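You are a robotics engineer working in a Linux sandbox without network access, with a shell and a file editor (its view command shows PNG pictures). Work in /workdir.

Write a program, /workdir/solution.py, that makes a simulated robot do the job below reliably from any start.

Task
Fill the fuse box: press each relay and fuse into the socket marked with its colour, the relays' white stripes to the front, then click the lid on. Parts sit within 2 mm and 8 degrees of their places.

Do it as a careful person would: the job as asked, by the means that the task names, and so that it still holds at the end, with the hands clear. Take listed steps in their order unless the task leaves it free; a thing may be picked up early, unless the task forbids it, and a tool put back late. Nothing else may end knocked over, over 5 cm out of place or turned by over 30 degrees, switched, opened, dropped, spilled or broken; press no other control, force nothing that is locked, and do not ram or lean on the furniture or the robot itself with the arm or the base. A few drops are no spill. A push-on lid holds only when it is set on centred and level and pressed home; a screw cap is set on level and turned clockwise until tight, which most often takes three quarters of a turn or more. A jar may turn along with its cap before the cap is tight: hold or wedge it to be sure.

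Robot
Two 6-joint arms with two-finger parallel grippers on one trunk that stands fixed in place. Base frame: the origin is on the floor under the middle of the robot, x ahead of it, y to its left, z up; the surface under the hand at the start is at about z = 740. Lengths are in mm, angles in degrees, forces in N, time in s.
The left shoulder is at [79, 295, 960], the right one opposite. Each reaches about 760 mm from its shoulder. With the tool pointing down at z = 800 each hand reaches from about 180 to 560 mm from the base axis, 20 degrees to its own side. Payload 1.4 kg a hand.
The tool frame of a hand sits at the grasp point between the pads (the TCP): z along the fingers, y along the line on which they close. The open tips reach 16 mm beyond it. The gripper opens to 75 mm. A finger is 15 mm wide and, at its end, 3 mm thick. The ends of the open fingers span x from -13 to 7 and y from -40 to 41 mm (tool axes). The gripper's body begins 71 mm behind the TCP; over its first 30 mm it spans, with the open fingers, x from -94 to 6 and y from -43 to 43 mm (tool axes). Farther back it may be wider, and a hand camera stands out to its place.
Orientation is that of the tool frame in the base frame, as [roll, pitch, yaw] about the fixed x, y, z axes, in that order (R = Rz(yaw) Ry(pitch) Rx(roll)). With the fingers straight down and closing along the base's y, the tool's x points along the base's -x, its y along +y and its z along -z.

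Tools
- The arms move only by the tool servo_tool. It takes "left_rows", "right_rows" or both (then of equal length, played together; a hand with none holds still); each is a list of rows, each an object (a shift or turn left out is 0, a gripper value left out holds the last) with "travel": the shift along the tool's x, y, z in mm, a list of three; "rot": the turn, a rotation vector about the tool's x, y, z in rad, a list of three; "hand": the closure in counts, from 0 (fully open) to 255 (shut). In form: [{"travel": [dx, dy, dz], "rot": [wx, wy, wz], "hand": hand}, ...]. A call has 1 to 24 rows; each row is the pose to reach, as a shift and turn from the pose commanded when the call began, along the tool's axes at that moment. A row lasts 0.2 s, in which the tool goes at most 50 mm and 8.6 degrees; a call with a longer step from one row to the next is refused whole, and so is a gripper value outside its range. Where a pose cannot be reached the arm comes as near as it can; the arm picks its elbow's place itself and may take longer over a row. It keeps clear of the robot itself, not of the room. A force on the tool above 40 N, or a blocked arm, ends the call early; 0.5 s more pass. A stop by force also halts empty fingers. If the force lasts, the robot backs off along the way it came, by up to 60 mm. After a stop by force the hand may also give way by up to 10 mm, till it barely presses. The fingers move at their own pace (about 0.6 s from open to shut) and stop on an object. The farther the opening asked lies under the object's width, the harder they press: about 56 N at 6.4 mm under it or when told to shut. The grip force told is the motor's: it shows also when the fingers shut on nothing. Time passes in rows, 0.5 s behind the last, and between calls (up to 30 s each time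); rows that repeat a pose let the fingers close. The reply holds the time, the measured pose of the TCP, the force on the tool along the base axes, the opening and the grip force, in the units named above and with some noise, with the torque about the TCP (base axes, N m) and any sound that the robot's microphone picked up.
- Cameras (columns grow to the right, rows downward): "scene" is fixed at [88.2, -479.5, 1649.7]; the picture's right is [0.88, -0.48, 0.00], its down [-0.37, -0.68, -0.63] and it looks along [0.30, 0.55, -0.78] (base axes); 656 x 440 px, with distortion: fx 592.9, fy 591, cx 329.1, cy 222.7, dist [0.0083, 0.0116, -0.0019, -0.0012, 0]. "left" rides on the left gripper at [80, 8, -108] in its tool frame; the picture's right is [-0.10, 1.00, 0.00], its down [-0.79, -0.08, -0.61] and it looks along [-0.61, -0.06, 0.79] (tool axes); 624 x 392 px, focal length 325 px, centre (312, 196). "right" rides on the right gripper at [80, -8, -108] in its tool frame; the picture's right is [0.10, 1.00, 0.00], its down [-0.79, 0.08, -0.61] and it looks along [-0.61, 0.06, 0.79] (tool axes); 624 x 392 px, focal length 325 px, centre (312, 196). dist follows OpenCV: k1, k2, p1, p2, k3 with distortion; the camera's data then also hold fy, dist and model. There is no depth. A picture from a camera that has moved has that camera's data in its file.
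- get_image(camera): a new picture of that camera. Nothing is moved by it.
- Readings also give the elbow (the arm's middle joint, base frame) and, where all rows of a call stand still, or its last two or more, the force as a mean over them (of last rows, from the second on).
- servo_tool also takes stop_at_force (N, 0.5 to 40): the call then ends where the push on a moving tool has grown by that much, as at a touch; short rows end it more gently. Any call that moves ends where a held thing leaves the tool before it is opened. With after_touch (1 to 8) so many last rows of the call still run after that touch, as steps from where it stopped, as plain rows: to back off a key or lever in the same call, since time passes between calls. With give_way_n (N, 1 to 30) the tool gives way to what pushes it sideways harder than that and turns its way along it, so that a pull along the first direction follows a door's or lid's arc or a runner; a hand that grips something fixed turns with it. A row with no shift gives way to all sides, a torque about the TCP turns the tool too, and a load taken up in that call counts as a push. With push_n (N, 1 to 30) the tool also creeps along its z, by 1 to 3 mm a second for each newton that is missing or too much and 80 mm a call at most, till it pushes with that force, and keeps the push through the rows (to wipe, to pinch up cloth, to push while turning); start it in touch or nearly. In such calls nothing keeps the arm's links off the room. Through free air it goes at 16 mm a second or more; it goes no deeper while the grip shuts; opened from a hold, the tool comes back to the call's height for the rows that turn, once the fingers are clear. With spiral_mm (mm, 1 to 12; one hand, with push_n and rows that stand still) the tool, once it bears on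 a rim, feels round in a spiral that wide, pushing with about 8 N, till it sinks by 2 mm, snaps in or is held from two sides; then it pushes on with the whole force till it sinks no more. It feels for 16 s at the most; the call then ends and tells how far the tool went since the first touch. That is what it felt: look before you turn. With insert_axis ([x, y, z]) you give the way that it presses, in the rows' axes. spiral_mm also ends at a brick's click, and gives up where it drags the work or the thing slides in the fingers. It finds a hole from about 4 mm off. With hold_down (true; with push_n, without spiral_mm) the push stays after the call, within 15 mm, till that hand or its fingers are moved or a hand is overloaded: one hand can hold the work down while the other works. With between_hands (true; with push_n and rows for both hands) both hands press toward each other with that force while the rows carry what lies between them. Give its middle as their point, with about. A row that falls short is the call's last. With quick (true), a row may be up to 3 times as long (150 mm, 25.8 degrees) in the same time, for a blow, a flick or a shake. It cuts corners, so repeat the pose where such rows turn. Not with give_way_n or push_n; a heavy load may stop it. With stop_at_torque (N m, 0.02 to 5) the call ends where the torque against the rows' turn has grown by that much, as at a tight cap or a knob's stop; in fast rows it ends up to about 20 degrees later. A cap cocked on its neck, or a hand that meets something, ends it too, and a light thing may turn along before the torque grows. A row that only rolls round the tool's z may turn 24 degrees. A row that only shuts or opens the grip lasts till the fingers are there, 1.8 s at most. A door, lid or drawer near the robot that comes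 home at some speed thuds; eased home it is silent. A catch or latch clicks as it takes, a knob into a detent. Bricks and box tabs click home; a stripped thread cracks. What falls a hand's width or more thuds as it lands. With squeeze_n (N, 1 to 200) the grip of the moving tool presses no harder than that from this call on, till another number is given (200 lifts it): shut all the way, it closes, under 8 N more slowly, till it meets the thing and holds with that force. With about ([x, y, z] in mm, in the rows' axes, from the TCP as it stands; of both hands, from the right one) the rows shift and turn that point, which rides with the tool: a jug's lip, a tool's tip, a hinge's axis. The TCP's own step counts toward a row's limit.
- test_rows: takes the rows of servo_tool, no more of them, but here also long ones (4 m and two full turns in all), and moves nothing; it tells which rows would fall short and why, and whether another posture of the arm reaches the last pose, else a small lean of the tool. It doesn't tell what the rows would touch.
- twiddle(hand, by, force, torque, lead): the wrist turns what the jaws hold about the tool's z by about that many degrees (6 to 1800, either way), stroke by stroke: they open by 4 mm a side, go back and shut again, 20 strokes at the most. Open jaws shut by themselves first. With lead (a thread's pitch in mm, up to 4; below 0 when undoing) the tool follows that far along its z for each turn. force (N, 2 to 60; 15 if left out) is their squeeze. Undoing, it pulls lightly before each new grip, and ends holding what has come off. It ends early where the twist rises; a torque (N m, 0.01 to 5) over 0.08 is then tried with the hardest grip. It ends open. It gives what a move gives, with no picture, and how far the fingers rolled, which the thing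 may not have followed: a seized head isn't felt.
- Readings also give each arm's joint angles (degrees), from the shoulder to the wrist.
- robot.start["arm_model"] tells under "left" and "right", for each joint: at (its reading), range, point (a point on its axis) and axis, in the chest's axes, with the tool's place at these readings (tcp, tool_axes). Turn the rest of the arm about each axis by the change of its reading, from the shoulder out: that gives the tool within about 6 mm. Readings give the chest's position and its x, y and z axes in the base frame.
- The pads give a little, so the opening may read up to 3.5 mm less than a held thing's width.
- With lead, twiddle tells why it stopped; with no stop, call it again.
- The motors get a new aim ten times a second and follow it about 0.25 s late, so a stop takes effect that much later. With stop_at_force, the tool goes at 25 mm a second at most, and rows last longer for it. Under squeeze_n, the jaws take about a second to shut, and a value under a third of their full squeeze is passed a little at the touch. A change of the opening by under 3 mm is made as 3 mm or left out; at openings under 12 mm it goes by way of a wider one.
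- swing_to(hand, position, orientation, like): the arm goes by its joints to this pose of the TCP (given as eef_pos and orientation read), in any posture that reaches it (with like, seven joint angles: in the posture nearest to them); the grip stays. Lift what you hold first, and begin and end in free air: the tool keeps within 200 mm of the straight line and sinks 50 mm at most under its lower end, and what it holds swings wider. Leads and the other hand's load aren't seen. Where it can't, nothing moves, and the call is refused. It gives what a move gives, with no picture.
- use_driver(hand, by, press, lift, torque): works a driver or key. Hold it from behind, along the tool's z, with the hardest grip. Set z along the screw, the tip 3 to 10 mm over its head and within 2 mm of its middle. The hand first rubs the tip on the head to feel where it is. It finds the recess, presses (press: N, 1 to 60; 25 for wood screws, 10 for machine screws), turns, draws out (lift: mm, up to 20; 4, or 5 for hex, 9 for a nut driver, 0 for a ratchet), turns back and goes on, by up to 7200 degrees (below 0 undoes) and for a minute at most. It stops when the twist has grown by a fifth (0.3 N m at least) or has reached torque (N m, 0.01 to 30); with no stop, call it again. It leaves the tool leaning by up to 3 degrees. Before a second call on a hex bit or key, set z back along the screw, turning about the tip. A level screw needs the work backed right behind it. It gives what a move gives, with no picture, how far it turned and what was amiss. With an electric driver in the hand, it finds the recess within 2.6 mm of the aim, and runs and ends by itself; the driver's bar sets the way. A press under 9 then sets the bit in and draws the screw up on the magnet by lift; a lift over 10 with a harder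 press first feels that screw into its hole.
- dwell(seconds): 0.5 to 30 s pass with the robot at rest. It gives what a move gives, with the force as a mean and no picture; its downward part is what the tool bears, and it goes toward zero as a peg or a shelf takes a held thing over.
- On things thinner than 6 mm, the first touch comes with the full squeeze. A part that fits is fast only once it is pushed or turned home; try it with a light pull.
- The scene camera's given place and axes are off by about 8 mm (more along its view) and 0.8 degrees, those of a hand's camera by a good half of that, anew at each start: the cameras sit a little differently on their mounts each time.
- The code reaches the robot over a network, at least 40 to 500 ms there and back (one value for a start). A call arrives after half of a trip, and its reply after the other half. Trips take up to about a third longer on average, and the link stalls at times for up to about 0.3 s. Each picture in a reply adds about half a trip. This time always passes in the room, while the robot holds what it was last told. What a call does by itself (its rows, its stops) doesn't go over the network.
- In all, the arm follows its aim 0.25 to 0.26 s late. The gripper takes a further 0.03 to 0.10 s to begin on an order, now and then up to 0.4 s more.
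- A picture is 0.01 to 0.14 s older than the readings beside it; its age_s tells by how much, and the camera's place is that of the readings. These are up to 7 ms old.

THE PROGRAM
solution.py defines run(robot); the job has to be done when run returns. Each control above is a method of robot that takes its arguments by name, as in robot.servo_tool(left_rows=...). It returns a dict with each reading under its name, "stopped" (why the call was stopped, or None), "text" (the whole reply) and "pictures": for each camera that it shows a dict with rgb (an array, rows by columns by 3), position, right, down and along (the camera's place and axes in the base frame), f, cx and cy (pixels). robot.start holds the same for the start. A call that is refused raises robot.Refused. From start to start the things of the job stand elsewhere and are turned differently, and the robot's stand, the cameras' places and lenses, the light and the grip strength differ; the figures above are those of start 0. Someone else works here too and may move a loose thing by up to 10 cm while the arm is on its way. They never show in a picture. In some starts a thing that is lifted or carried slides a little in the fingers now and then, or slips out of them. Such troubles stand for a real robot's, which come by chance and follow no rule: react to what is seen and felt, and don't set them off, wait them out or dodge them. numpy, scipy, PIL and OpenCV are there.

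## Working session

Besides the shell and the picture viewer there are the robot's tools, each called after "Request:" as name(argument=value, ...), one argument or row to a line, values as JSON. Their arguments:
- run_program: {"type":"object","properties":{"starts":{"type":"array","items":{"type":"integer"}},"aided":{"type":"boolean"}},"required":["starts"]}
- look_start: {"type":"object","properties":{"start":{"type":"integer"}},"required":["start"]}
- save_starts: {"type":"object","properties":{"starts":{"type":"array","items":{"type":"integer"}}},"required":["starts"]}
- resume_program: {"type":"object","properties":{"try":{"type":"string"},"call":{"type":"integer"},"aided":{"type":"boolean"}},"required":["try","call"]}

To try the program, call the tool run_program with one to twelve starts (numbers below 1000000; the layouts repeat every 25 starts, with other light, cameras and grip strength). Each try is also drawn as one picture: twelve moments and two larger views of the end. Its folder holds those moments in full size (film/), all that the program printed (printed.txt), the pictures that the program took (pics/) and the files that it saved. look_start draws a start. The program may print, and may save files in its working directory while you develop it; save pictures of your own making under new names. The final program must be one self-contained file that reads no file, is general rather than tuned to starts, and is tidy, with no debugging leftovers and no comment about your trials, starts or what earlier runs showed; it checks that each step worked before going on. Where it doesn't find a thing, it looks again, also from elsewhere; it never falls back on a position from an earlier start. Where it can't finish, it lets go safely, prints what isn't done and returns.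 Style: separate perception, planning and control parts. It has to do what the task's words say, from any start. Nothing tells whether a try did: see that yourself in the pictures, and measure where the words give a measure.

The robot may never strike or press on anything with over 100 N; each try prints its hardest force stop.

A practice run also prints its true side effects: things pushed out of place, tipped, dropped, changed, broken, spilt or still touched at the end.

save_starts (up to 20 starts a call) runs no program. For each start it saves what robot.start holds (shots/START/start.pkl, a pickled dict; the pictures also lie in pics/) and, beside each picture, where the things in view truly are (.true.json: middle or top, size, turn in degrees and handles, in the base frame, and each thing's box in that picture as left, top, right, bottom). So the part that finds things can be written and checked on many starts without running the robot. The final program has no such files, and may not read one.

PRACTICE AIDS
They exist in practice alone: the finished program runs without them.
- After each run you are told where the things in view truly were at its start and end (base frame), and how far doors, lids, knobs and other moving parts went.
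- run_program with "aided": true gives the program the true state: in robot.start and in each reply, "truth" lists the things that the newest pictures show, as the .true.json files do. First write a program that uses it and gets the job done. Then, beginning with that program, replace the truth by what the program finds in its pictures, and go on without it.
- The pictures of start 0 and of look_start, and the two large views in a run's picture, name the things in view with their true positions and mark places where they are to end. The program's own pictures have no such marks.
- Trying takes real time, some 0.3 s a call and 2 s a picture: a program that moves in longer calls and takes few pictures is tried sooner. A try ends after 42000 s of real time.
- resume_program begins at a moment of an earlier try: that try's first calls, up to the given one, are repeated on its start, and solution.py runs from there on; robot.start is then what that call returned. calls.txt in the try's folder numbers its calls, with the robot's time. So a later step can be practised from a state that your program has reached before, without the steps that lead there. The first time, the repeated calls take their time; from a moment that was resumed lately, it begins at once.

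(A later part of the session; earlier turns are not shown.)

```bash
cd /workdir && cat src/p_skills.py
```

```text
# ======================================================================================
# Control: the steps of the job
# ======================================================================================

# A way to work pins into their holes: the part's tilt, how far it is drawn forward,
# how deep it is pressed meanwhile, and the ends of a sweep from side to side before that.
Entry = namedtuple("Entry", "tilt draw depth sweep")
AIMED, SWEPT = Entry(11.0, 7.0, 2.0, [0]), Entry(5.0, 5.0, 3.0, [0, -4, 4, -2, 0])
ENTRIES = [(AIMED, 2), (AIMED, 2), (SWEPT, 1.5), (SWEPT, 3.5), (AIMED, 3.5), (SWEPT, -0.5), (SWEPT, 1.5), (AIMED, 0.5),
           (SWEPT, 5), (SWEPT, -2), (SWEPT, 1.5)]


class Worker:
    def __init__(self, robot):
        self.robot, self.arms = robot, [Arm(robot, "left"), Arm(robot, "right")]
        self.box, self.holders, self.lid = Box(), [Holder(Relay), Holder(Fuse)], Lid()
        self.things = [self.box, *self.holders, self.lid]
        self.stray, self.left_at, self.misses, self.lain, self.effort = None, None, [], [], Counter()

    def holder_of(self, kind):
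        return next(holder for holder in self.holders if holder.kind is kind)

    # Moving and looking

    def travel(self, arm, goal, gap=None, height=TRAVEL_Z):
        """Rise, cross over everything and come down to the goal, with the other hand out of the way."""
        for other in self.arms:
            if other is not arm and hands_meet(other.goal, goal):
                self.park(other)
        shift, turn = difference(arm.goal, goal)
        up, over = raised(arm.goal, height), raised(goal, height)
        if np.linalg.norm(turn) > 50:
            way = [up, *arm.linkage.sweep(up, over), over]
        else:
            way = [up, over] if np.linalg.norm(shift[:2]) > 12 or np.linalg.norm(turn) > 15 else []
        if not arm.move(*way, goal, gap=gap) and np.linalg.norm((arm.tool - goal)[:3, 3]) > 15:
            raise Setback(f"the {arm.side} hand was stopped on its way")

    def park(self, arm):
        rest = hand_pose((340, 430 if arm.side == "left" else -430, 930), 0, 10)
        if np.linalg.norm((arm.goal - rest)[:3, 3]) > 30:
            up = raised(arm.goal, TRAVEL_Z)
            arm.move(up, *arm.linkage.sweep(up, rest), rest)

    def nearest_arms(self, point):
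        return self.arms if point[1] > 0 else self.arms[::-1]

    def look_at(self, arm, target, distance=300.0):
        """A view of a point; None where the arm can't get one."""
        tool = viewpoint(arm, target, distance)
        if tool is None:
            return None
        self.travel(arm, tool, gap=FULL_GAP)
        return arm.look()

    def find(self, thing, arms=None, whole=True, distance=300.0):
        """Look for a thing from one place after another, till it is found and, if wanted, read in whole."""
        for arm in arms or self.nearest_arms(thing.latest[:3, 3]):
            found, targets = False, search_targets(arm, thing.pose(arm)[:3, 3])
            while targets:
                target = targets.pop(0)
                view = self.look_at(arm, target, distance)
                fit = view and thing.sight(arm, view, span=160 + np.linalg.norm(target - thing.pose(arm)[:3, 3]))
                if fit:
                    thing.read(view, fit)
                    if thing.known or not whole:
                        return
                    if not found:
                        found, targets = True, search_targets(arm, thing.pose(arm)[:3, 3])
        raise Setback(f"the {thing.name} wasn't found")

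    def survey(self):
        """Find and read whatever isn't known yet, or no longer."""
        for arm in self.arms:
            if arm.side not in self.box.sightings:
                self.find(self.box, [arm], whole=False)
        for thing in (self.box, *self.holders):
            needed = thing is self.box or any(seat.holds for seat in thing.seats)
            if not thing.known or (thing.lost and needed):
                self.find(thing)

    def read_again(self, kind):
        """Read the colours of a kind's labels and parts anew, each time from closer by."""
        self.effort[kind] += 1
        for thing in (self.box, self.holder_of(kind)):
            for seat in thing.seats:
                seat.unread = seat.kind is kind and not seat.done
            self.find(thing, distance=300.0 - 35 * self.effort[kind])

    # Taking hold and letting go

    def close_in(self, arm, thing, tool, gap):
        """Come close to a pose in a thing's frame, looking till the thing is where it is thought; gives that pose.

        A hand that leans far doesn't see what is straight below it, so it comes in more along its fingers.
        """
        way_out = Z - 0.8 * unit(tool[:3, 2] * (1, 1, 0)) * (tool[2, 0] < -0.6)
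        thing.attend(arm)
        planned = thing.pose(arm) @ tool
        for height in (60, 26, 26, 26):
            before = thing.pose(arm) @ tool
            self.travel(arm, thing.pose(arm) @ shifted(tool, way_out * height), gap=gap)
            if not thing.sight(arm, arm.look()):
                raise Setback(f"the {thing.name} isn't where it was")
            arm.trim()
            goal = thing.pose(arm) @ tool
            if np.linalg.norm((goal - planned)[:3, 3]) > 38:
                break
            if height < 60 and np.linalg.norm((goal - before)[:3, 3]) < 10:
                return goal
        raise Setback(f"the {thing.name} has moved")

    def take(self, arm, thing, local, grasp, width):
        """Grip what sits at local in a thing. Gives its pose in the tool frame, or None where the fingers missed it."""
        goal = self.close_in(arm, thing, local @ grasp, min(width + 16, FULL_GAP))
        if arm.move(goal, pace=5) and arm.tool[2, 3] - goal[2, 3] < 6:
            arm.grip(0)
            if abs(arm.gap - width + 1) < 3:
                return inverse(arm.tool) @ thing.pose(arm) @ local
        self.let_go(arm, width)
        return None

    def lift(self, arm, load):
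        arm.load = load
        arm.move(shifted(arm.goal, Z * 22), pace=9, settle=0)

    def let_go(self, arm, width):
        arm.load, self.left_at = None, arm.tool[:3, 3]
        arm.grip(min(width + 15, FULL_GAP))
        arm.move(shifted(arm.goal, Z * 45), pace=14)

    def set_down(self, arm, place, height=TRAVEL_Z):
        """Lower the load till it bears on the bench at a place, and let go."""
        tool = arm.load.tool_for(place)
        self.travel(arm, shifted(tool, Z * 20), height=height)
        arm.trim()
        arm.move(shifted(tool, -Z * 5), pace=5)
        self.let_go(arm, arm.load.width)

    def free_hands(self):
        """Lay down what the last step has left in a hand, on a free spot of the bench."""
        for arm in self.arms:
            if isinstance(arm.load, HeldPart):
                held = arm.tool @ arm.load.grip
                spot = Obstacles(self.things).free_spot(held[1, 3])
                self.set_down(arm, shifted(resting(arm.load.kind, held[:3, :3]), spot))
            elif arm.load:
                rests = (rest for rest in lid_rests(Obstacles([self.box, *self.holders]), self.box, self.lid)
                         if room_at(arm, [arm.load.tool_for(rest)], LID_TRAVEL_Z) > FAIR_ROOM)
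                self.lay_lid(arm, next(rests, self.lid.pose(arm)))

    # Working at the box

    def line_up(self, arm, thing):
        """See the load and a thing in one picture, so that the next move sets one right to the other."""
        if not any(thing.sight(arm, arm.look(), span=span) for span in (40, 130)):
            raise Setback(f"the {thing.name} doesn't show")
        arm.trim()

    def held_in(self, arm, thing):
        """The load's pose in a thing's frame, while it bears on that thing."""
        fit = thing.fit(arm, arm.look(), span=0)
        return inverse(fit.seen) @ inverse(arm.mount) @ arm.load.grip if fit else None

    def press(self, arm, travel):
        """Push straight down, harder and harder, on something that is travel short of home, till it clicks."""
        home = shifted(arm.goal, Z * (arm.tool[2, 3] - arm.goal[2, 3] - travel))
        for depth in range(12, 48, 5):
            if arm.clicked or not arm.move(shifted(home, -Z * depth), pace=4, settle=0) or arm.force[2] > 33:
                break
        arm.move(home, pace=8, settle=0)
        return arm.clicked

    # Relays and fuses

    def feel_pins(self, arm, socket):
        """Learn how deep the load sits in the fingers by setting its pins down beside their holes."""
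        pins, before = socket.kind.pins, arm.goal
        above, down = (arm.load.tool_for(socket.pose(arm, pins + rise) @ pose(4.5 * Y)) for rise in (8, -5))
        arm.move(above, pace=8)
        self.line_up(arm, socket.thing)
        arm.move(down, pace=3)
        place = self.held_in(arm, socket.thing)
        if place is not None:
            arm.load.grip = arm.load.grip @ pose(Z * (pins - place[2, 3]))
        arm.move(before, pace=8, settle=0)

    def try_entry(self, arm, socket, entry, behind, lead):
        """Set the front pins down behind their holes, then draw them in while the part comes upright.

        lead is how far the command runs ahead of the part during the draw. Gives the part's pose in the socket.
        """
        toe = pose((-0.4 * socket.kind.length, 0, -socket.kind.pins))

        def tool(depth, side=0.0, drawn=0.0, slant=1.0):
            shift = toe[:3, 3] * X + (*((behind, side) + drawn * lead), -depth)
            tilted = pose(shift, turn_about(-Y * slant * entry.tilt)) @ inverse(toe)
            return arm.load.tool_for(socket.pose(arm, 0) @ tilted)

        if arm.load.too_far_turned(arm, socket.pose(arm, 0)):
            raise Setback(f"the {arm.load.name} has turned in the fingers")
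        arm.move(tool(-20), tool(-8), pace=8)
        self.line_up(arm, socket.thing)
        arm.clicked = False
        sides = [side for first, last in zip(entry.sweep, entry.sweep[1:])
                 for side in np.linspace(first, last, int(abs(last - first) / 1.2) + 2)[1:]]
        shares, depth = (0.2, 0.4, 0.6, 0.8, 1, 1), entry.depth
        arm.play([tool(step) for step in (-6, -4, -2, 0, depth / 2, depth)]
                 + [tool(depth, side) for side in sides] + [tool(depth, 0, share) for share in shares]
                 + [tool(depth + (5 - depth) * share, 0, 1 - 0.55 * share ** 2, 1 - 1.125 * share) for share in shares]
                 + [tool(6, 0, 0.35, 0)] * 2)
        place = self.held_in(arm, socket.thing)
        return place if place is None else inverse(socket.local(0)) @ place

    def insert(self, arm, socket, home):
        """Get the held part's pins into a seat and, if it is to go home, press it till it clicks."""
        socket.thing.attend(arm)
        self.travel(arm, arm.load.tool_for(socket.pose(arm, socket.kind.pins + 26)))
        self.line_up(arm, socket.thing)
        entries = [(entry, behind) for entry, behind in ENTRIES if arm.load.tracked or entry is SWEPT]
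        if socket.label and not arm.load.tracked:
            self.feel_pins(arm, socket)
        # The arm is softest across its own plane, so a straight draw needs a sideways lead.
        heading = yaw_of(arm.heading(arm.tool)) - yaw_of(socket.pose(arm))
        way = -np.array([1, np.tan(np.radians(np.clip(heading - 12 * np.sign(heading), -45, 45)))])
        correction = np.zeros(2)
        for entry, behind in entries:
            place = self.try_entry(arm, socket, entry, behind, entry.draw * way + correction)
            off, rise = (np.zeros(2), socket.kind.pins) if place is None else (place[:2, 3], place[2, 3])
            pressing = home and arm.load.clearance > 1
            if rise < 9.8 or (pressing and rise < 10.7 and np.linalg.norm(off) < 1.3):
                socket.rise, socket.fast = rise, pressing and self.press(arm, rise)
                if socket.fast or not pressing:
                    return
            else:
                correction = np.clip(correction - 0.6 * off, -3, 3)
            clear = arm.load.tool_for(socket.pose(arm, socket.kind.pins + 6))
            arm.move(raised(arm.goal, clear[2, 3]), pace=5, settle=0)
            if rise > socket.kind.pins + 6:  # Something lies in the way.
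                break
        socket.jams += 1
        raise Setback(f"the {arm.load.name} doesn't go into {socket}")

    def check_seat(self, arm, socket):
        """Measure how far the part in a socket stands above home; it is fast if it clicked and is down."""
        view = arm.look()
        fit = socket.thing.sight(arm, view, span=40, without=socket)
        part = fit and socket.fit_part(view, fit, socket.holds)
        if part and part.support > 0.55:
            socket.rise = max((inverse(fit.seen) @ part.seen)[2, 3], 0)
            socket.fast &= socket.rise < 4
        if socket.fast:
            socket.rise = 0.0

    def seat(self, arm, socket, home=False):
        self.insert(arm, socket, home)
        socket.holds = arm.load.colour
        self.let_go(arm, arm.load.width)
        self.check_seat(arm, socket)

    def pick(self, carry):
        arm, source = carry.arm, carry.source
        kind, colour = source.kind, source.holds
        grip = self.take(arm, source.thing, source.local(), grasp_of(kind, carry.lean), kind.width)
        source.holds, source.rise, source.fast = None, 0.0, False
        if grip is None:
            raise Setback(f"the fingers missed the {colour} {kind.name}")
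        self.lift(arm, HeldPart(kind, colour, kind.width, grip))

    def carry(self, carry):
        arm, source, socket = carry.arm, carry.source, carry.socket
        try:
            self.pick(carry)
            self.seat(arm, socket, home=arm.load.colour == socket.label)
        except Setback:
            if arm.load:
                self.seat(arm, source)
            elif source.thing is not self.box:
                source.unread = True  # The part may be in its slot or not.
            raise

    # Parts that have fallen

    def scans(self, target, distance=300.0):
        """What each arm that can look there sees around a point, the nearer one first. Glare may blind one of them."""
        for arm in self.nearest_arms(target):
            self.box.attend(arm)  # A fallen part may lie aslant, so the sag learnt from one isn't kept.
            if view := self.look_at(arm, target, distance):
                yield Scan(arm, view, self.things)

    def spot_part(self, scan, kind, colour, near):
        """Whether a scan shows such a part in a seat or astray near a point; that is then noted."""
        if scan.note_seat(kind, colour):
            return True
        self.stray = scan.identify(kind, colour, near)
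        return self.stray is not None

    def search(self, kind, colour):
        """Look over the bench for a missing part, closely at whatever may be it, till it shows in a seat or astray."""
        near, checked = self.holder_of(kind).latest[:3, 3] if self.left_at is None else self.left_at, []
        for target in bench_targets(near):
            wide = next(self.scans(target), None)
            if wide and wide.note_seat(kind, colour):
                return
            for spot in sorted(wide.spots(kind, colour) if wide else [], key=lambda spot: np.linalg.norm(spot - near)):
                if all(np.linalg.norm(spot - other) > 25 for other in checked):
                    checked.append(spot)
                    if any(self.spot_part(close, kind, colour, spot) for close in self.scans(spot, 200)):
                        return
        self.effort[kind, colour] += 12
        raise Setback(f"the {colour} {kind.name} wasn't found")

    def drag(self, stray, arm, tool, shift):
        """Draw a part that no grip fits into the open, with the shut fingertips on top of it."""
        goal = shifted(self.close_in(arm, stray, tool, 40), -Z * 6)
        arm.grip(0)
        arm.move(goal, pace=8)
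        arm.move(shifted(goal, shift), pace=8)
        self.let_go(arm, 0)

    def regrasp(self, stray, arm, grasp, width, end):
        """Take the stray to a seat, or to a pose on the bench."""
        self.misses.append(stray.latest @ stray.local @ grasp)  # It counts as a miss till the part is held.
        grip = self.take(arm, stray, stray.local, grasp, width)
        if grip is None:
            raise Setback(f"the fingers missed the {stray.name}")
        self.misses.clear()
        self.lift(arm, HeldPart(stray.kind, stray.colour, width, grip))
        if isinstance(end, Seat):
            self.seat(arm, end)
            self.lain.clear()
        else:
            self.set_down(arm, end)

    def recover(self, kind, colour):
        """Find a missing part or, once it is found, bring it one move nearer to a seat."""
        self.effort[kind, colour] += 1
        if self.lid.lost:
            self.find(self.lid)
        stray, self.stray, obstacles = self.stray, None, Obstacles(self.things)
        if not stray or (stray.kind, stray.colour) != (kind, colour):
            return self.search(kind, colour)
        self.left_at = stray.latest[:3, 3]
        move_cost = 8 + 2 * self.effort[kind, colour]  # It grows, so that the part isn't moved to and fro.
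        self.lain.append(stray.latest @ stray.local)
        ways = Regrasp(self.arms, self.box.seats + self.holder_of(kind).seats, obstacles, stray, move_cost, self.lain)
        if move := ways.first_move(self.misses):
            self.regrasp(stray, *move)
        elif drag := plan_drag(self.arms, obstacles, stray):
            self.drag(stray, *drag)
        else:
            self.effort[kind, colour] += 12
            raise Setback(f"the {stray.name} is out of reach")

    # The lid

    def lift_lid(self, carry):
        grip = self.take(carry.arm, self.lid, np.eye(4), lid_grasp(carry.lean), HANDLE[1])
        if grip is None:
            raise Setback("the fingers missed the lid's handle")
        self.lift(carry.arm, HeldLid(grip))

    def lay_lid(self, arm, rest):
        self.set_down(arm, rest, LID_TRAVEL_Z)
        self.lid.keep(arm, rest)

    def centre_lid(self, arm):
        """Nudge the lid while it rides on the box's rim; true once it has sunk over the rim."""
        for _ in range(4):
            place = self.held_in(arm, self.box)
            if arm.clicked or place is None or np.abs((place - LID_HOME)[:3, 3]).max() < 5:
                return arm.clicked or place is not None
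            nudge = LID_HOME @ inverse(level_pose((*place[:2, 3], LID_HOME[2, 3]), yaw_of(place)))
            arm.move(self.box.pose(arm) @ nudge @ inverse(self.box.pose(arm)) @ arm.goal, pace=2)
        return False

    def press_lid(self, arm):
        """Set the held lid on the box, centred and level, and press it till it clicks."""
        def tool(above):
            return arm.load.tool_for(shifted(self.box.pose(arm) @ LID_HOME, Z * above))

        rim = LID_HEIGHT - LID_HOME[2, 3]
        self.box.attend(arm)
        self.travel(arm, tool(rim + 36), height=LID_TRAVEL_Z)
        self.line_up(arm, self.box)
        for _ in range(4):
            arm.move(tool(rim + 8), pace=10)
            self.line_up(arm, self.box)
            arm.clicked = False
            arm.move(tool(0), pace=3)
            if self.centre_lid(arm) and self.press(arm, 1.5):
                self.lid.fast = True
                self.let_go(arm, HANDLE[1])
                return
        raise Setback("the lid doesn't click on")

    def close_lid(self):
        """Put the lid on or, where it stands badly for that, bring it nearer first."""
        self.find(self.lid)
        direct, fetch = plan_lid(self.arms, Obstacles([self.box, *self.holders]), self.box, self.lid)
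        if fetch:
            self.lift_lid(fetch)
            self.lay_lid(fetch.arm, fetch.end)
        elif direct.room > 0:
            self.lift_lid(direct)
            self.press_lid(direct.arm)
        else:
            raise Setback("the lid is out of reach")

    # The whole job

    def step(self):
        """Do the next thing that the job needs; false where there is nothing more that can be done."""
        self.free_hands()
        if self.lid.fast:
            return False
        self.survey()
        missing, spare = count_parts(self.box, self.holders)
        misread = [kind for kind, _ in missing if kind in dict(spare) and self.effort[kind] < 3]
        router = Router(self.arms, self.box, self.holders)
        carry = router.next_carry()
        patience = 12 if carry and not carry.socket.jams else 40
        sought = [part for part in missing if self.effort[part] < patience]
        if misread:
            self.read_again(misread[0])
        elif sought:
            self.recover(*sought[0])
        elif carry:
            self.carry(carry)
        elif stranded := router.stranded():
            self.pick(stranded)  # The next step lays it on the bench, from where it goes on like a fallen part.
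        elif all(seat.done for seat in self.box.seats):
            self.close_lid()
        else:
            return False
        return True

    def withdraw(self):
        self.free_hands()
        for arm in self.arms:
            self.park(arm)

    def undone(self):
        """What is left of the job, in words."""
        sockets = [f"{seat} isn't filled" for seat in self.box.seats if not seat.done]
        return sockets + ([] if self.lid.fast else ["the lid isn't on"])
```

```bash
cd /workdir && cat src/m_arm.py src/y_run.py src/a_geometry.py; cat dev/t129.py dev/t135.py
```

```text
# ======================================================================================
# Control: one arm with its gripper and camera
# ======================================================================================

FULL_GAP = 75.0
TRUNK_FRONT = 180.0


class Setback(Exception):
    """A step didn't work."""


class Slip(Setback):
    """A hand has lost its load near a place."""

    def __init__(self, load, place):
        super().__init__(f"the {load.name} slipped out of the fingers")
        self.place = place


class Linkage:
    """The arm's joints, to tell which poses it reaches."""
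    JOINTS, ELBOW = [0, 1, 3, 4, 5, 6], 2

    def __init__(self, start, side):
        model, chest = start["arm_model"][side], np.array(start["chest position"])
        self.rest, self.limits = np.array(model["at"])[self.JOINTS], np.array(model["range"])[self.JOINTS]
        self.points = np.array(model["point"])[self.JOINTS] + chest
        self.axes = unit(np.array(model["axis"])[self.JOINTS])
        self.tool = pose(model["tcp"] + chest, Rotation.from_matrix(np.array(model["tool_axes"]).T).as_matrix())

    def forward(self, angles):
        """The tool's pose and how it changes with each joint."""
        chain, points, axes = np.eye(4), [], []
        turns = turn_about(self.axes * (angles - self.rest)[:, None])
        for point, axis, turn in zip(self.points, self.axes, turns):
            points.append(apply(chain, point))
            axes.append(chain[:3, :3] @ axis)
            chain = chain @ pose(point - turn @ point, turn)
        tool = chain @ self.tool
        return tool, np.c_[np.radians(np.cross(axes, tool[:3, 3] - points)), axes].T

    def angles(self, goal):
        """Joint angles that reach a pose, or None."""
        angles, scale = self.rest.copy(), np.array([1, 1, 1, 3, 3, 3])
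        for _ in range(30):
            tool, jacobian = self.forward(angles)
            error, jacobian = np.concatenate(difference(tool, goal)) * scale, jacobian * scale[:, None]
            if np.linalg.norm(error) < 0.05:
                return angles
            change = np.linalg.solve(jacobian.T @ jacobian + 0.01 * np.eye(6), jacobian.T @ error)
            angles += change * min(1, 25 / np.abs(change).max())
        return None

    def margin(self, goal):
        """Degrees left to the nearest joint limit at a pose; below 0 where it isn't reached.

        It counts less near full stretch, where the elbow's angle buys little reach, and near or far across the trunk.
        """
        angles = self.angles(goal)
        if angles is None:
            return -90.0
        bend = angles[self.ELBOW] - self.limits[self.ELBOW, 0]
        ahead = min((x - TRUNK_FRONT for x, y, _ in apply(goal, HAND_CORNERS) if abs(y) < 440), default=90)
        across = -goal[1, 3] * np.sign(self.points[0, 1])
        return min(*(angles - self.limits[:, 0]), *(self.limits[:, 1] - angles),
                   bend ** 2 / 42, 3 * ahead, (230 - across) / 2)

    def sweep(self, first, second):
        """Poses on the joints' own way from one pose to another, none lower than these."""
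        start, end = self.angles(first), self.angles(second)
        if start is None or end is None:
            return []
        poses = [self.forward(start + share * (end - start))[0] for share in np.linspace(0, 1, 7)[1:-1]]
        return [raised(tool, min(first[2, 3], second[2, 3])) for tool in poses]


class Arm:
    """Poses here are believed ones: the readings, turned about the wrist by the sag seen in pictures."""

    def __init__(self, robot, side):
        self.robot, self.side = robot, side
        self.linkage = Linkage(robot.start, side)
        self.sag, self.load, self.clicked = 2.0 * Y, None, False
        self.take(robot.start)
        self.trim()
        picture = robot.start["pictures"][side]
        self.balance = colour_balance(picture)
        view = View(picture, self.balance)
        self.told_mount, self.mount_fits = inverse(self.read) @ view.told, []
        self.calibrate(view)

    def calibrate(self, view):
        """Find the camera's place on the hand; the best of the first few pictures counts."""
        self.mount_fits.append(fit_fingers(view, self.told_mount, self.gap))
        self.mount = inverse(best_of(self.mount_fits).seen)

    def take(self, reply):
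        """Note a reply's readings."""
        self.clicked |= any(word in str(reply.get("heard")) for word in ("snap", "click"))
        turn = Rotation.from_euler("xyz", reply[self.side + "_orientation"], degrees=True).as_matrix()
        self.read = pose(reply[self.side + "_eef_pos"], turn)
        self.gap, self.force = reply[self.side + "_finger_gap"], np.array(reply[self.side + "_ft_force"])

    def heading(self, tool):
        """The turn about the vertical from the base's x to the arm's plane."""
        out = apply(tool, WRIST) - self.linkage.points[0]
        return turn_about(Z * np.degrees(np.arctan2(out[1], out[0])))

    def sagged(self, tool, sign):
        wrist, turn = apply(tool, WRIST), turn_about(sign * self.heading(tool) @ self.sag)
        return pose(wrist - turn @ wrist, turn) @ tool

    @property
    def tool(self):
        return self.sagged(self.read, 1)

    @property
    def goal(self):
        return self.sagged(self.aim, 1)

    @property
    def camera(self):
        return self.tool @ self.mount

    def margin(self, goal):
        return self.linkage.margin(self.sagged(goal, -1))

    def level_by(self, seen):
        """Learn the sag from the seen pose of a thing that is known to be level."""
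        for _ in range(2):
            up = (self.camera @ seen)[:3, 2]
            self.sag += self.heading(self.read).T @ np.degrees(np.cross(up, Z))

    def look(self):
        """A view from the hand, with the hand and its load masked. An arm far off its aim may still be swinging."""
        if np.linalg.norm((self.aim - self.read)[:3, 3]) > 10:
            self.take(self.robot.dwell(seconds=2))
        view = View(self.robot.get_image(camera=self.side)["pictures"][self.side], self.balance)
        if len(self.mount_fits) < 4 and self.gap > FULL_GAP - 2:
            self.calibrate(view)
        cover_hand(view, self.mount, self.gap)
        if self.load:
            self.load.track(self, view)
        return view

    def trim(self):
        """Take the command's present lead over the readings as the one to keep."""
        self.aim = self.read

    def play(self, goals, gap=None):
        """Go through poses, a row each, or more where one would be too long; true if nothing stopped the arm."""
        corners, poses = [self.aim] + [self.sagged(goal, -1) for goal in goals], []
        for last, corner in zip(corners, corners[1:]):
            count = int(steps_between(last, corner, 48, 8.2)) + 1
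            poses += [between(last, corner, (row + 1) / count) for row in range(count)]
        for first in range(0, len(poses), 24):
            batch, before = poses[first:first + 24], self.tool
            steps = [inverse(self.aim) @ row for row in batch]
            rows = [{"travel": step[:3, 3].tolist(), "rot": np.radians(turn_vector(step)).tolist()} for step in steps]
            if gap is not None:
                for row in rows:
                    row["hand"] = int(round(np.clip(254 * (1 - gap / FULL_GAP), 0, 255))) if gap else 255
            reply = self.robot.servo_tool(**{self.side + "_rows": rows})
            self.take(reply)
            self.aim = pose(batch[-1][:3, 3], turn_about(turn_vector(batch[-1])))
            stopped = reply["stopped"] or "out of reach" in reply["text"]
            if stopped:
                self.trim()
            if self.load and (self.gap < self.load.width - 4 or "left the tool" in str(stopped)):
                lost, self.load = self.load, None
                raise Slip(lost, between(before, self.tool, 0.6)[:3, 3])
            if stopped:
                return False
        return True

    def move(self, *goals, pace=35.0, gap=None, settle=1):
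        """Go in straight lines through the goals, at most pace mm a row, and ease into the last."""
        corners = [self.goal, *goals]
        lengths = [steps_between(last, corner, pace, 6.5) for last, corner in zip(corners, corners[1:])]
        marks = np.r_[0, np.cumsum(lengths)]
        count = int(np.ceil(marks[-1])) + 2
        speeds = np.minimum(np.minimum(0.5 * np.arange(1, count + 1), 0.25 * 2.0 ** np.arange(count)[::-1]), 1)
        poses = []
        for way in np.cumsum(speeds) / speeds.sum() * marks[-1]:
            leg = min(np.searchsorted(marks, way), len(lengths)) - 1
            poses.append(between(corners[leg], corners[leg + 1], (way - marks[leg]) / lengths[leg]))
        return self.play(poses + poses[-1:] * settle, gap)

    def grip(self, gap):
        return self.play([self.goal] * 2, gap)


# ======================================================================================
# Control: the job from start to end
# ======================================================================================

MOST_STEPS, MOST_SETBACKS_IN_A_ROW = 120, 12


def attempt(worker, action):
    """The result of an action; None after a setback."""
    try:
        return action()
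    except (Setback, worker.robot.Refused) as setback:
        print(f"Setback: {setback}.")
        if isinstance(setback, Slip):
            worker.left_at = setback.place
        return None


def run(robot):
    worker, setbacks = Worker(robot), 0
    for _ in range(MOST_STEPS):
        going = attempt(worker, worker.step)
        setbacks = setbacks + 1 if going is None else 0
        if going is False or setbacks == MOST_SETBACKS_IN_A_ROW:
            break
    attempt(worker, worker.withdraw)
    undone = worker.undone()
    print("Not done: " + "; ".join(undone) + "." if undone else "All relays and fuses are in and the lid is on.")
"""Fill a fuse box with relays and fuses, then click its lid on."""
import copy
from collections import Counter, namedtuple
from functools import cache
from itertools import pairwise, permutations, product

import cv2
import numpy as np
from scipy.ndimage import maximum_filter
from scipy.spatial.transform import Rotation

# ======================================================================================
# Geometry. Lengths are in mm, angles in degrees; a pose is a 4x4 matrix.
# A thing's own frame has x to its rear, y to its left and z up.
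# ======================================================================================

X, Y, Z = np.eye(3)
POINTING_DOWN = np.diag([-1.0, 1.0, -1.0])


def pose(place=(0, 0, 0), turn=np.eye(3)):
    matrix = np.eye(4)
    matrix[:3, :3], matrix[:3, 3] = turn, place
    return matrix


def turn_about(vector):
    return Rotation.from_rotvec(vector, degrees=True).as_matrix()


def turn_vector(matrix):
    return Rotation.from_matrix(matrix[:3, :3]).as_rotvec(degrees=True)


def inverse(matrix):
    back = matrix[:3, :3].T
    return pose(-back @ matrix[:3, 3], back)


def apply(matrix, points):
    return np.asarray(points, float) @ matrix[:3, :3].T + matrix[:3, 3]


def shifted(matrix, shift):
    """The same pose, moved along the base axes."""
    return pose(shift) @ matrix


def raised(matrix, z):
    """The same pose, lifted to a height if it is below that."""
    return shifted(matrix, Z * max(z - matrix[2, 3], 0))


def level_pose(place, yaw):
    return pose(place, turn_about(Z * yaw))


def yaw_of(matrix):
    return np.degrees(np.arctan2(matrix[1, 0] - matrix[0, 1], matrix[0, 0] + matrix[1, 1]))


def difference(first, second):
    """Shift and turn vector, along the base axes, that lead from one pose to another."""
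    return second[:3, 3] - first[:3, 3], turn_vector(second[:3, :3] @ first[:3, :3].T)


def unit(vectors):
    return vectors / (np.linalg.norm(vectors, axis=-1, keepdims=True) + 1e-9)


def hand_pose(place, yaw, lean):
    """The tool with its fingers down, leaning forward by lean, and its camera toward the front."""
    return pose(place, turn_about(Z * yaw) @ turn_about(-Y * lean) @ POINTING_DOWN)


def steps_between(first, second, pace, turn_pace):
    """How many steps of at most this shift and this turn lie between two poses."""
    shift, turn = difference(first, second)
    return max(np.linalg.norm(shift) / pace, np.linalg.norm(turn) / turn_pace, 1e-6)


def between(first, second, share):
    shift, turn = difference(first, second)
    return pose(first[:3, 3] + share * shift, turn_about(share * turn) @ first[:3, :3])


"""simulate flat-fuse recovery over layouts and fill stages"""
from lib import *
LAY=pickle.load(open('layouts.pkl','rb'))
class A:
    def __init__(s,S,side): s.side=side; s.linkage=Linkage(S,side); s.sag=2.0*Y
    heading=Arm.heading; sagged=Arm.sagged; margin=Arm.margin
def world(s):
    S=start(s); L=LAY[s]; arms=[A(S,'left'),A(S,'right')]
    box=Box(); box.latest=L['box']; lid=Lid(); lid.latest=L['lid']
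    for seat,c in zip(box.seats,['grey','black','purple','black','grey','orange','yellow','blue','green','red','yellow','orange','green']): seat.label=c
    hs=[Holder(Relay),Holder(Fuse)]
    for h in hs:
        h.latest=L[h.name]
        for seat,c in zip(h.seats,COL[h.kind]): seat.holds=c
    return arms,box,hs,lid
def desc(t):
    f=np.cross(t[:3,1],Z); return 'y%.0f l%.0f'%(np.degrees(np.arctan2(f[1],f[0])),np.degrees(np.arcsin(t[:3,2]@unit(f))))
def do(c):
    col=c.source.holds; c.source.holds=None; c.socket.holds=col; c.socket.fast=col==c.socket.label
def case(s,k,rng):
    arms,box,hs,lid=world(s); n=0
    while c:=Router(arms,box,hs).next_carry():
        if c.source.kind is Fuse and c.source.thing is not box:
            n+=1
            if n==k: colour=c.source.holds; c.source.holds=None; break
        do(c)
    ob=Obstacles([box,*hs,lid])
    while True:
        p=np.array([rng.uniform(330,480),rng.uniform(hs[1].latest[1,3],box.latest[1,3]+100),740])
        if ob.distance(p[None]+Z*4)[0]>30: break
    place=level_pose(p,rng.uniform(0,360)); out=[]; lain=[]; t=time.time()
    for step in range(7):
        st=Stray(Fuse,colour,ON_SIDE[0],place); lain.append(place@st.local)
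        r=Regrasp(arms,box.seats+hs[1].seats,ob,st,8+2*(2*step+2),lain); m=r.first_move([])
        if not m:
            d=plan_drag(arms,ob,st)
            if not d: out.append('STUCK'); break
            out.append('drag'); place=shifted(place,d[2]); continue
        if isinstance(m[3],Seat):
            e=m[3]; e.holds=colour; T=e.thing.latest@e.local(-2)@m[1]
            out.append('%s %s %s%s room %.0f/%.0f lw %.0f'%(m[0].side[0],desc(T),'box' if e.label else 'slot',str(e).split()[2],r.room(m[0],r.start@m[1]),r.room(m[0],T),ob.leeway(T,24,740)))
            while c:=Router(arms,box,hs).next_carry(): do(c)
            out.append('done %d'%sum(x.done for x in box.seats)); break
        out.append('rest'+m[0].side[0])
        e=m[3]; pins=-e[:3,2]; mid=apply(e,Z*11); y0=np.degrees(np.arctan2(*(-st.local[:2,2])[::-1]))
        place=level_pose((*(mid[:2]+rng.normal(0,4,2)),740),np.degrees(np.arctan2(pins[1],pins[0]))-y0+rng.normal(0,2))
    else: out.append('LOOP')
    print(s,'fuse',k,'box y %.0f'%box.latest[1,3],'holder',hs[1].latest[:2,3].round(),'%.0f'%yaw_of(hs[1].latest),'|',' > '.join(out),'%.0fs'%(time.time()-t),flush=True)
if __name__=='__main__':
    for s in range(int(sys.argv[1]),25,2):
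        rng=np.random.default_rng(s)
        for k in map(int,sys.argv[2:]): case(s,k,rng)
from t129 import *
for s in (0,14,18):
    arms,box,hs,lid=world(s); n=0
    while c:=Router(arms,box,hs).next_carry():
        if c.source.kind is Fuse and c.source.thing is not box:
            n+=1
            if n==8: colour=c.source.holds; c.source.holds=None; break
        do(c)
    ob=Obstacles([box,*hs,lid])
    r=Regrasp.__new__(Regrasp); r.arms,r.obstacles,r.kind,r.grips,r.rooms=arms,ob,Fuse,stray_grips(Fuse),{}
    good=set()
    for seat in box.seats+hs[1].seats:
        if seat.kind is Fuse and not seat.holds:
            H={h:v for h,v in r.holds(seat.thing.latest@seat.local(-2)).items() if r.grips[h[1]][1]==30 and abs(r.grips[h[1]][0][2,2])<0.72}
            good|=set(H)
    for p in r.rests():
        for a,k in good:
            T=p@r.grips[k][0]
            if T[2,2]<-0.69 and (rm:=r.room(a,T))>3 and k>180: print('   rest',p[:2,3].round(),a.side,k,desc(T),'room %.0f'%rm,'lw %.1f'%ob.leeway(T,42,740),'%.1f'%ob.leeway(T,24,740))
```

```bash
cd /workdir && cat src/g_strays.py && cat dev/lib.py && sed -n 1,60p src/b_shapes.py
```

```text
# ======================================================================================
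# Perception: parts that have fallen
# ======================================================================================

UPRIGHT, HEAD_DOWN = np.eye(3), turn_about(X * 180)
ON_SIDE = [turn_about(X * 90) @ turn_about(Z * 90 * quarters) for quarters in range(4)]


def extent(kind):
    """The corners of the box round a part with its pins."""
    return CORNER_SIGNS * (kind.length, kind.width, kind.height + kind.pins) / 2 + Z * (kind.height - kind.pins) / 2


def resting(kind, turn):
    """A turned part's pose over the point of a level surface that lies under its body's middle."""
    centred = pose(turn=turn) @ pose(-Z * kind.height / 2)
    return shifted(centred, Z * -apply(centred, extent(kind))[:, 2].min())


class Stray(Thing):
    """A part that is in no seat. Its own frame is level; local is the part's pose in that frame."""

    def __init__(self, kind, colour, turn, place):
        super().__init__(f"{colour} {kind.name}", place)
        self.kind, self.colour, self.local = kind, colour, resting(kind, turn)

    def body(self):
        return placed(whole_part(self.kind, self.colour), self.local)

    def fit(self, arm, view, **_):
        guess = inverse(arm.camera) @ self.pose(arm)
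        fit = align(view, self.body(), guess, (30, 30, 18), (8, 8, 8, 1.5, 1.5, 4), enough=1.1)
        return fit if fit.support > 0.5 else None


def of_colour(rgb, colour):
    """Which pixels may belong to a part of this colour."""
    return (hue_gap(rgb, colour) < 21) & (purity(rgb) > 0.25) if colour in HUES else purity(rgb) < 0.16


def like_wood(rgb):
    return (hue_gap(rgb, "wood") < 13) & (purity(rgb) > 0.16) & (purity(rgb) < 0.38)


def without_pieces(view, shapes):
    """A copy of a view in which pieces are masked; shapes lists them with the pose in which their shape is seen."""
    view = copy.deepcopy(view)
    for pieces, seen in shapes:
        for piece in pieces:
            corners = apply(seen @ piece.pose, CORNER_SIGNS * (piece.half + 2))
            if corners[:, 2].min() > 20:
                view.cover(corners, margin=1)
    return view


def pins_show(view, pieces, seen):
    """The share of a part's pins, as far as its body doesn't hide them, that looks like metal."""
    line = np.outer(np.linspace(-4, 4, 5), Z)
    points = np.vstack([apply(piece.pose, line) for piece in pieces if piece.colour == "pin"])
    points = points[~pieces[0].hides(inverse(seen)[:3, 3], points, 0.5)]
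    return np.mean(purity(view.colours(view.pixels(apply(seen, points))[None])) < 0.2) if len(points) > 2 else 0.75


def stripe_shows(view, seen):
    """The share of a relay's stripe that is colourless and brighter than most of its top."""
    stripe = patch(view, seen, (-9.7, 0, Relay.height), (3, 19, 0))
    top = patch(view, seen, (0, 0, Relay.height), (25, 25, 0))
    if stripe is None or top is None or unit(inverse(seen)[:3, 3] - Z * Relay.height)[2] < 0.15:
        return 0.75
    return np.mean((brightness(stripe) > np.median(brightness(top)) + 12) & (purity(stripe) < 0.2))


def body_shows(view, seen, kind, colour, up=Z):
    """The share of a part's body that has its colour, apart from lettering; up points to its upper face."""
    size, middle = np.array([kind.length, kind.width, kind.height]), Z * kind.height / 2
    body = patch(view, seen, middle, 0.8 * size)
    face = patch(view, seen, middle + up * size / 2, 0.8 * size * (np.abs(up) < 0.5))
    if body is None or (colour not in HUES and (face is None or name_colour(kind, face, 72) != colour)):
        return 0.0
    return np.mean(of_colour(body[brightness(body) <= np.percentile(brightness(body), 65)], colour))


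class Scan:
    """What a view shows that no thing explains. rest is the view without the seated parts."""

    def __init__(self, arm, view, things):
        self.arm, self.camera, self.view, self.things = arm, arm.camera, view, things
        self.fits = [thing.fit(arm, view, span=0) for thing in things]
        self.seen = [fit.seen if fit else inverse(arm.camera) @ thing.pose(arm)
                     for thing, fit in zip(things, self.fits)]
        self.rest = without_pieces(view, zip((thing.parts() for thing in things), self.seen))

    def pixels(self, colour):
        """Which pixels may belong to a loose part. The things are grey or black too, but plain or printed."""
        alike = [thing.labels_like(colour) if colour in HUES else thing.body() for thing in self.things]
        free = without_pieces(self.rest, zip(alike, self.seen)).covered == 0
        smooth = cv2.GaussianBlur(free[..., None] * self.rest.rgb, (0, 0), 0.7)
        mask = (free & of_colour(smooth, colour) & ~like_wood(smooth)).astype(np.uint8)
        for thing, fit in zip(self.things, self.fits):
            if fit and colour not in HUES:
                mask |= thing.odd_pixels(self.rest, fit) & (self.rest.covered == 0) & of_colour(self.rest.rgb, colour)
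        mask = cv2.morphologyEx(mask, cv2.MORPH_CLOSE, np.ones((3, 3)))
        return cv2.morphologyEx(mask, cv2.MORPH_OPEN, np.ones((5, 5)))

    def spots(self, kind, colour):
        """The points within reach, on the bench or on a thing's top, that bear a part-sized patch of such pixels."""
        tops = [(self.camera @ seen, thing.body()[0].half) for thing, seen in zip(self.things, self.seen)]
        _, _, sizes, middles = cv2.connectedComponentsWithStats(self.pixels(colour))
        spots = []
        for size, middle in zip(sizes[1:, cv2.CC_STAT_AREA], middles[1:]):
            ray = self.camera[:3, :3] @ np.r_[(middle - self.rest.centre) / self.rest.focal, 1]
            for top, half in tops + [(pose(Z * BENCH_Z), np.full(3, np.inf))]:
                depth = (top[2, 3] + kind.width / 2 - self.camera[2, 3]) / min(ray[2], -0.05)
                spot = self.camera[:3, 3] + depth * ray - Z * kind.width / 2
                if all(np.abs(apply(inverse(top), spot))[:2] < half[:2]):
                    spots.append((size * (depth / self.rest.focal[0]) ** 2 / (kind.length * kind.height), spot))
                    break
        return [spot for area, spot in spots if 0.2 < area < 4.5 and 220 < spot[0] < 700 and abs(spot[1]) < 600]

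    def note_seat(self, kind, colour):
        """Whether such a part stands in a seat that was thought free; the seat is then marked as holding it."""
        for thing, fit in zip(self.things, self.fits):
            for seat in thing.seats if fit else ():
                if seat.kind is kind and not seat.holds:
                    part = seat.fit_part(self.view, fit, colour)
                    if part.support > 0.68 and part.count > 14 and body_shows(self.view, part.seen, kind, colour) > 0.7:
                        seat.holds, seat.rise = colour, max((inverse(fit.seen) @ part.seen)[2, 3], 0)
                        return True
        return False

    def candidates(self, kind, colour, spot):
        """The ways in which a part could lie at a spot: how well each agrees with the view, its turn, its fit."""
        yaws = np.outer(np.arange(0, 360, 10), Z)
        for turn in (HEAD_DOWN, *(ON_SIDE if kind is Relay else ON_SIDE[:1]), UPRIGHT):
            local = resting(kind, turn)
            pieces = placed(whole_part(kind, colour), local)
            for start in likely_poses(self.rest, pieces, inverse(self.camera) @ pose(spot), (24, 24, 0), yaws, count=8):
                fit = Fit(self.rest, pieces, start, (8, 8, 8, 2, 2, 8))
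                body = body_shows(self.rest, fit.seen @ local, kind, colour, turn[2])
                stripe = stripe_shows(self.rest, fit.seen @ local) if kind is Relay else 1
                if body > 0.65 and stripe > 0.5 and fit.count > 30 and fit.support > (0.45 if colour in HUES else 0.75):
                    # Pins that point up from a relay take on its colour.
                    pins = 1 if kind is Relay and turn is HEAD_DOWN else pins_show(self.rest, pieces, fit.seen)
                    yield fit.count * fit.support ** 2 * body * (1 + pins) * (1 + stripe), turn, fit

    def identify(self, kind, colour, near):
        """The stray part near a point; None where there is no such part."""
        options = [option for spot in self.spots(kind, colour) if np.linalg.norm((spot - near)[:2]) < 60
                   for option in self.candidates(kind, colour, spot)]
        if not options:
            return None
        _, turn, fit = max(options, key=lambda option: option[0])
        place = self.camera @ fit.seen
        stray = Stray(kind, colour, turn, level_pose(place[:3, 3], yaw_of(place)))
        stray.keep(self.arm, stray.latest)
        return stray


import glob, pickle, json, sys, time, os
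for _f in sorted(glob.glob('/workdir/src/[a-y]_*.py')): exec(compile(open(_f).read(),_f,'exec'))
np.set_printoptions(suppress=True,precision=2,linewidth=200)
def start(s): return pickle.load(open(f'/workdir/shots/{s}/start.pkl','rb'))
def truth(s):
    d={}
    for c in ['scene','left','right']:
        for t in json.load(open(f'/workdir/shots/{s}/pics/000_{c}.true.json'))['things']: d[(t['name'],tuple(t['centre']))]=t
    return list(d.values())
def overlay(view,fits,sc=2,crop=None,gamma=1):
    im=(255*(np.clip(view.rgb,0,255)/255)**gamma).astype(np.uint8)[:,:,::-1].copy()
    im=cv2.resize(im,None,fx=sc,fy=sc,interpolation=cv2.INTER_CUBIC)
    cov=cv2.resize(view.covered,None,fx=sc,fy=sc,interpolation=cv2.INTER_NEAREST)
    cs,_=cv2.findContours(cov,cv2.RETR_LIST,cv2.CHAIN_APPROX_NONE); cv2.drawContours(im,cs,-1,(255,128,0),1)
    for f in fits:
        if f is None or not f.count: continue
        px=view.pixels(apply(f.seen,f.edges.points))
        for p,ok in zip(px,f.found):
            cv2.circle(im,tuple(np.round(((p+.5)*sc-.5)*16).astype(int).tolist()),int(16*max(.7,sc/4)),(0,255,0) if ok else (0,0,255),-1,cv2.LINE_AA,4)
    if crop: im=im[crop[1]*sc:crop[3]*sc,crop[0]*sc:crop[2]*sc]
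    return im
def montage(ims,cols,name='a',labels=None):
    h=max(i.shape[0] for i in ims); w=max(i.shape[1] for i in ims)
    ims=[np.pad(i,((0,h-i.shape[0]),(0,w-i.shape[1]),(0,0))) for i in ims]
    for i,l in zip(ims,labels or []): cv2.putText(i,str(l),(4,16),0,.55,(0,255,255),2)
    while len(ims)%cols: ims.append(np.zeros_like(ims[0]))
    cv2.imwrite(f'/workdir/view/{name}.png',np.vstack([np.hstack(ims[i:i+cols]) for i in range(0,len(ims),cols)]))
def readpose(r,side): return pose(r[side+'_eef_pos'],Rotation.from_euler('xyz',r[side+'_orientation'],degrees=True).as_matrix())
COL={Relay:['grey','grey','black','purple','black'],Fuse:['yellow','yellow','green','green','orange','orange','red','blue']}
def mounts(S):
    M={};B={}
    for side in ('left','right'):
        B[side]=colour_balance(S['pictures'][side])
        v=View(S['pictures'][side],B[side]); nom=inverse(readpose(S,side))@v.told
        M[side]=inverse(fit_fingers(v,nom,75).seen)
    return M,B
def load_log(run):
    L=pickle.load(open((glob.glob(f"/workdir/runs/{run}/log.pkl") or glob.glob(f"/workdir/runs/{run}*/log.pkl"))[0],'rb'))
    for e in L:
        if e['name']=='get_image':
            for p in e['r']['pictures'].values():
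                if p['rgb'].ndim<3: p['rgb']=cv2.imdecode(p['rgb'],1)
    return L
class FakeRobot:
    def __init__(s,S): s.start=S
def P6(T): return np.r_[T[:3,3],turn_vector(T)]
# ======================================================================================
# Perception: what the things look like
# ======================================================================================

BENCH_Z = 740.0
PAINT = {
    "orange": (240, 115, 35), "yellow": (235, 200, 30), "green": (35, 175, 75),
    "red": (215, 30, 35), "blue": (35, 105, 220), "purple": (115, 55, 175),
    "grey": (150, 150, 150), "black": (45, 45, 45), "white": (230, 230, 230),
    "wood": (160, 134, 96), "holder": (108, 108, 108), "box": (58, 58, 58),
    "socket": (112, 112, 116), "handle": (60, 60, 64), "print": (170, 170, 170),
    "some fuse": (220, 110, 35), "some relay": (110, 105, 115), "clear": (146, 128, 104), "pin": (160, 160, 160),
}
BRIGHTER = np.ones(3) / np.sqrt(3)
ANY_CONTRAST = np.zeros(3)
CORNER_SIGNS = np.array([(a, b, c) for a in (-1, 1) for b in (-1, 1) for c in (-1, 1)])


def contrast_of(colour):
    """The direction in colour space in which a paint stands out from dull surroundings."""
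    chroma = np.array(PAINT[colour], float) - np.mean(PAINT[colour])
    if colour == "clear":
        return unit(np.array([-1.0, 0.0, 1.0]))
    if colour.startswith("some") or np.linalg.norm(chroma) < 50:
        return ANY_CONTRAST
    return unit(chroma)


class Block:
    """A box with rounded edges, set in its shape's frame by a pose.

    creases: edges between two seen faces show too. joined: the top (1) or bottom (-1) edges don't show.
    """

    def __init__(self, place, size, colour, radius=0.0, creases=False, joined=0, weight=1.0):
        self.pose = pose(place)
        self.half = np.array(size, float) / 2
        self.colour, self.radius, self.creases, self.joined, self.weight = colour, radius, creases, joined, weight

    def corners(self, margin=0.0):
        return apply(self.pose, CORNER_SIGNS * (self.half + margin))

    def faces(self, eye):
        """Outline and paint of each face that is turned to the eye."""
        local = apply(inverse(self.pose), eye)
        for axis in range(3):
            if abs(local[axis]) > self.half[axis]:
                side = CORNER_SIGNS[:, axis] == np.sign(local[axis])
                shade = 0.65 + 0.35 * abs(self.pose[2, axis])
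                yield self.corners()[side][[0, 1, 3, 2]], np.array(PAINT[self.colour]) * shade

    def lines(self, eye):
        """The edges seen from the eye: ends, outward direction, radius, contrast, weight."""
        local, core = apply(inverse(self.pose), eye), self.half - self.radius
        for along in range(3):
            a, b = (along + 1) % 3, (along + 2) % 3
            for signs in ((-1, -1), (-1, 1), (1, -1), (1, 1)):
                seen = [s * local[k] > self.half[k] for s, k in zip(signs, (a, b))]
                out = np.zeros(3)
                out[[a, b]] = signs
```

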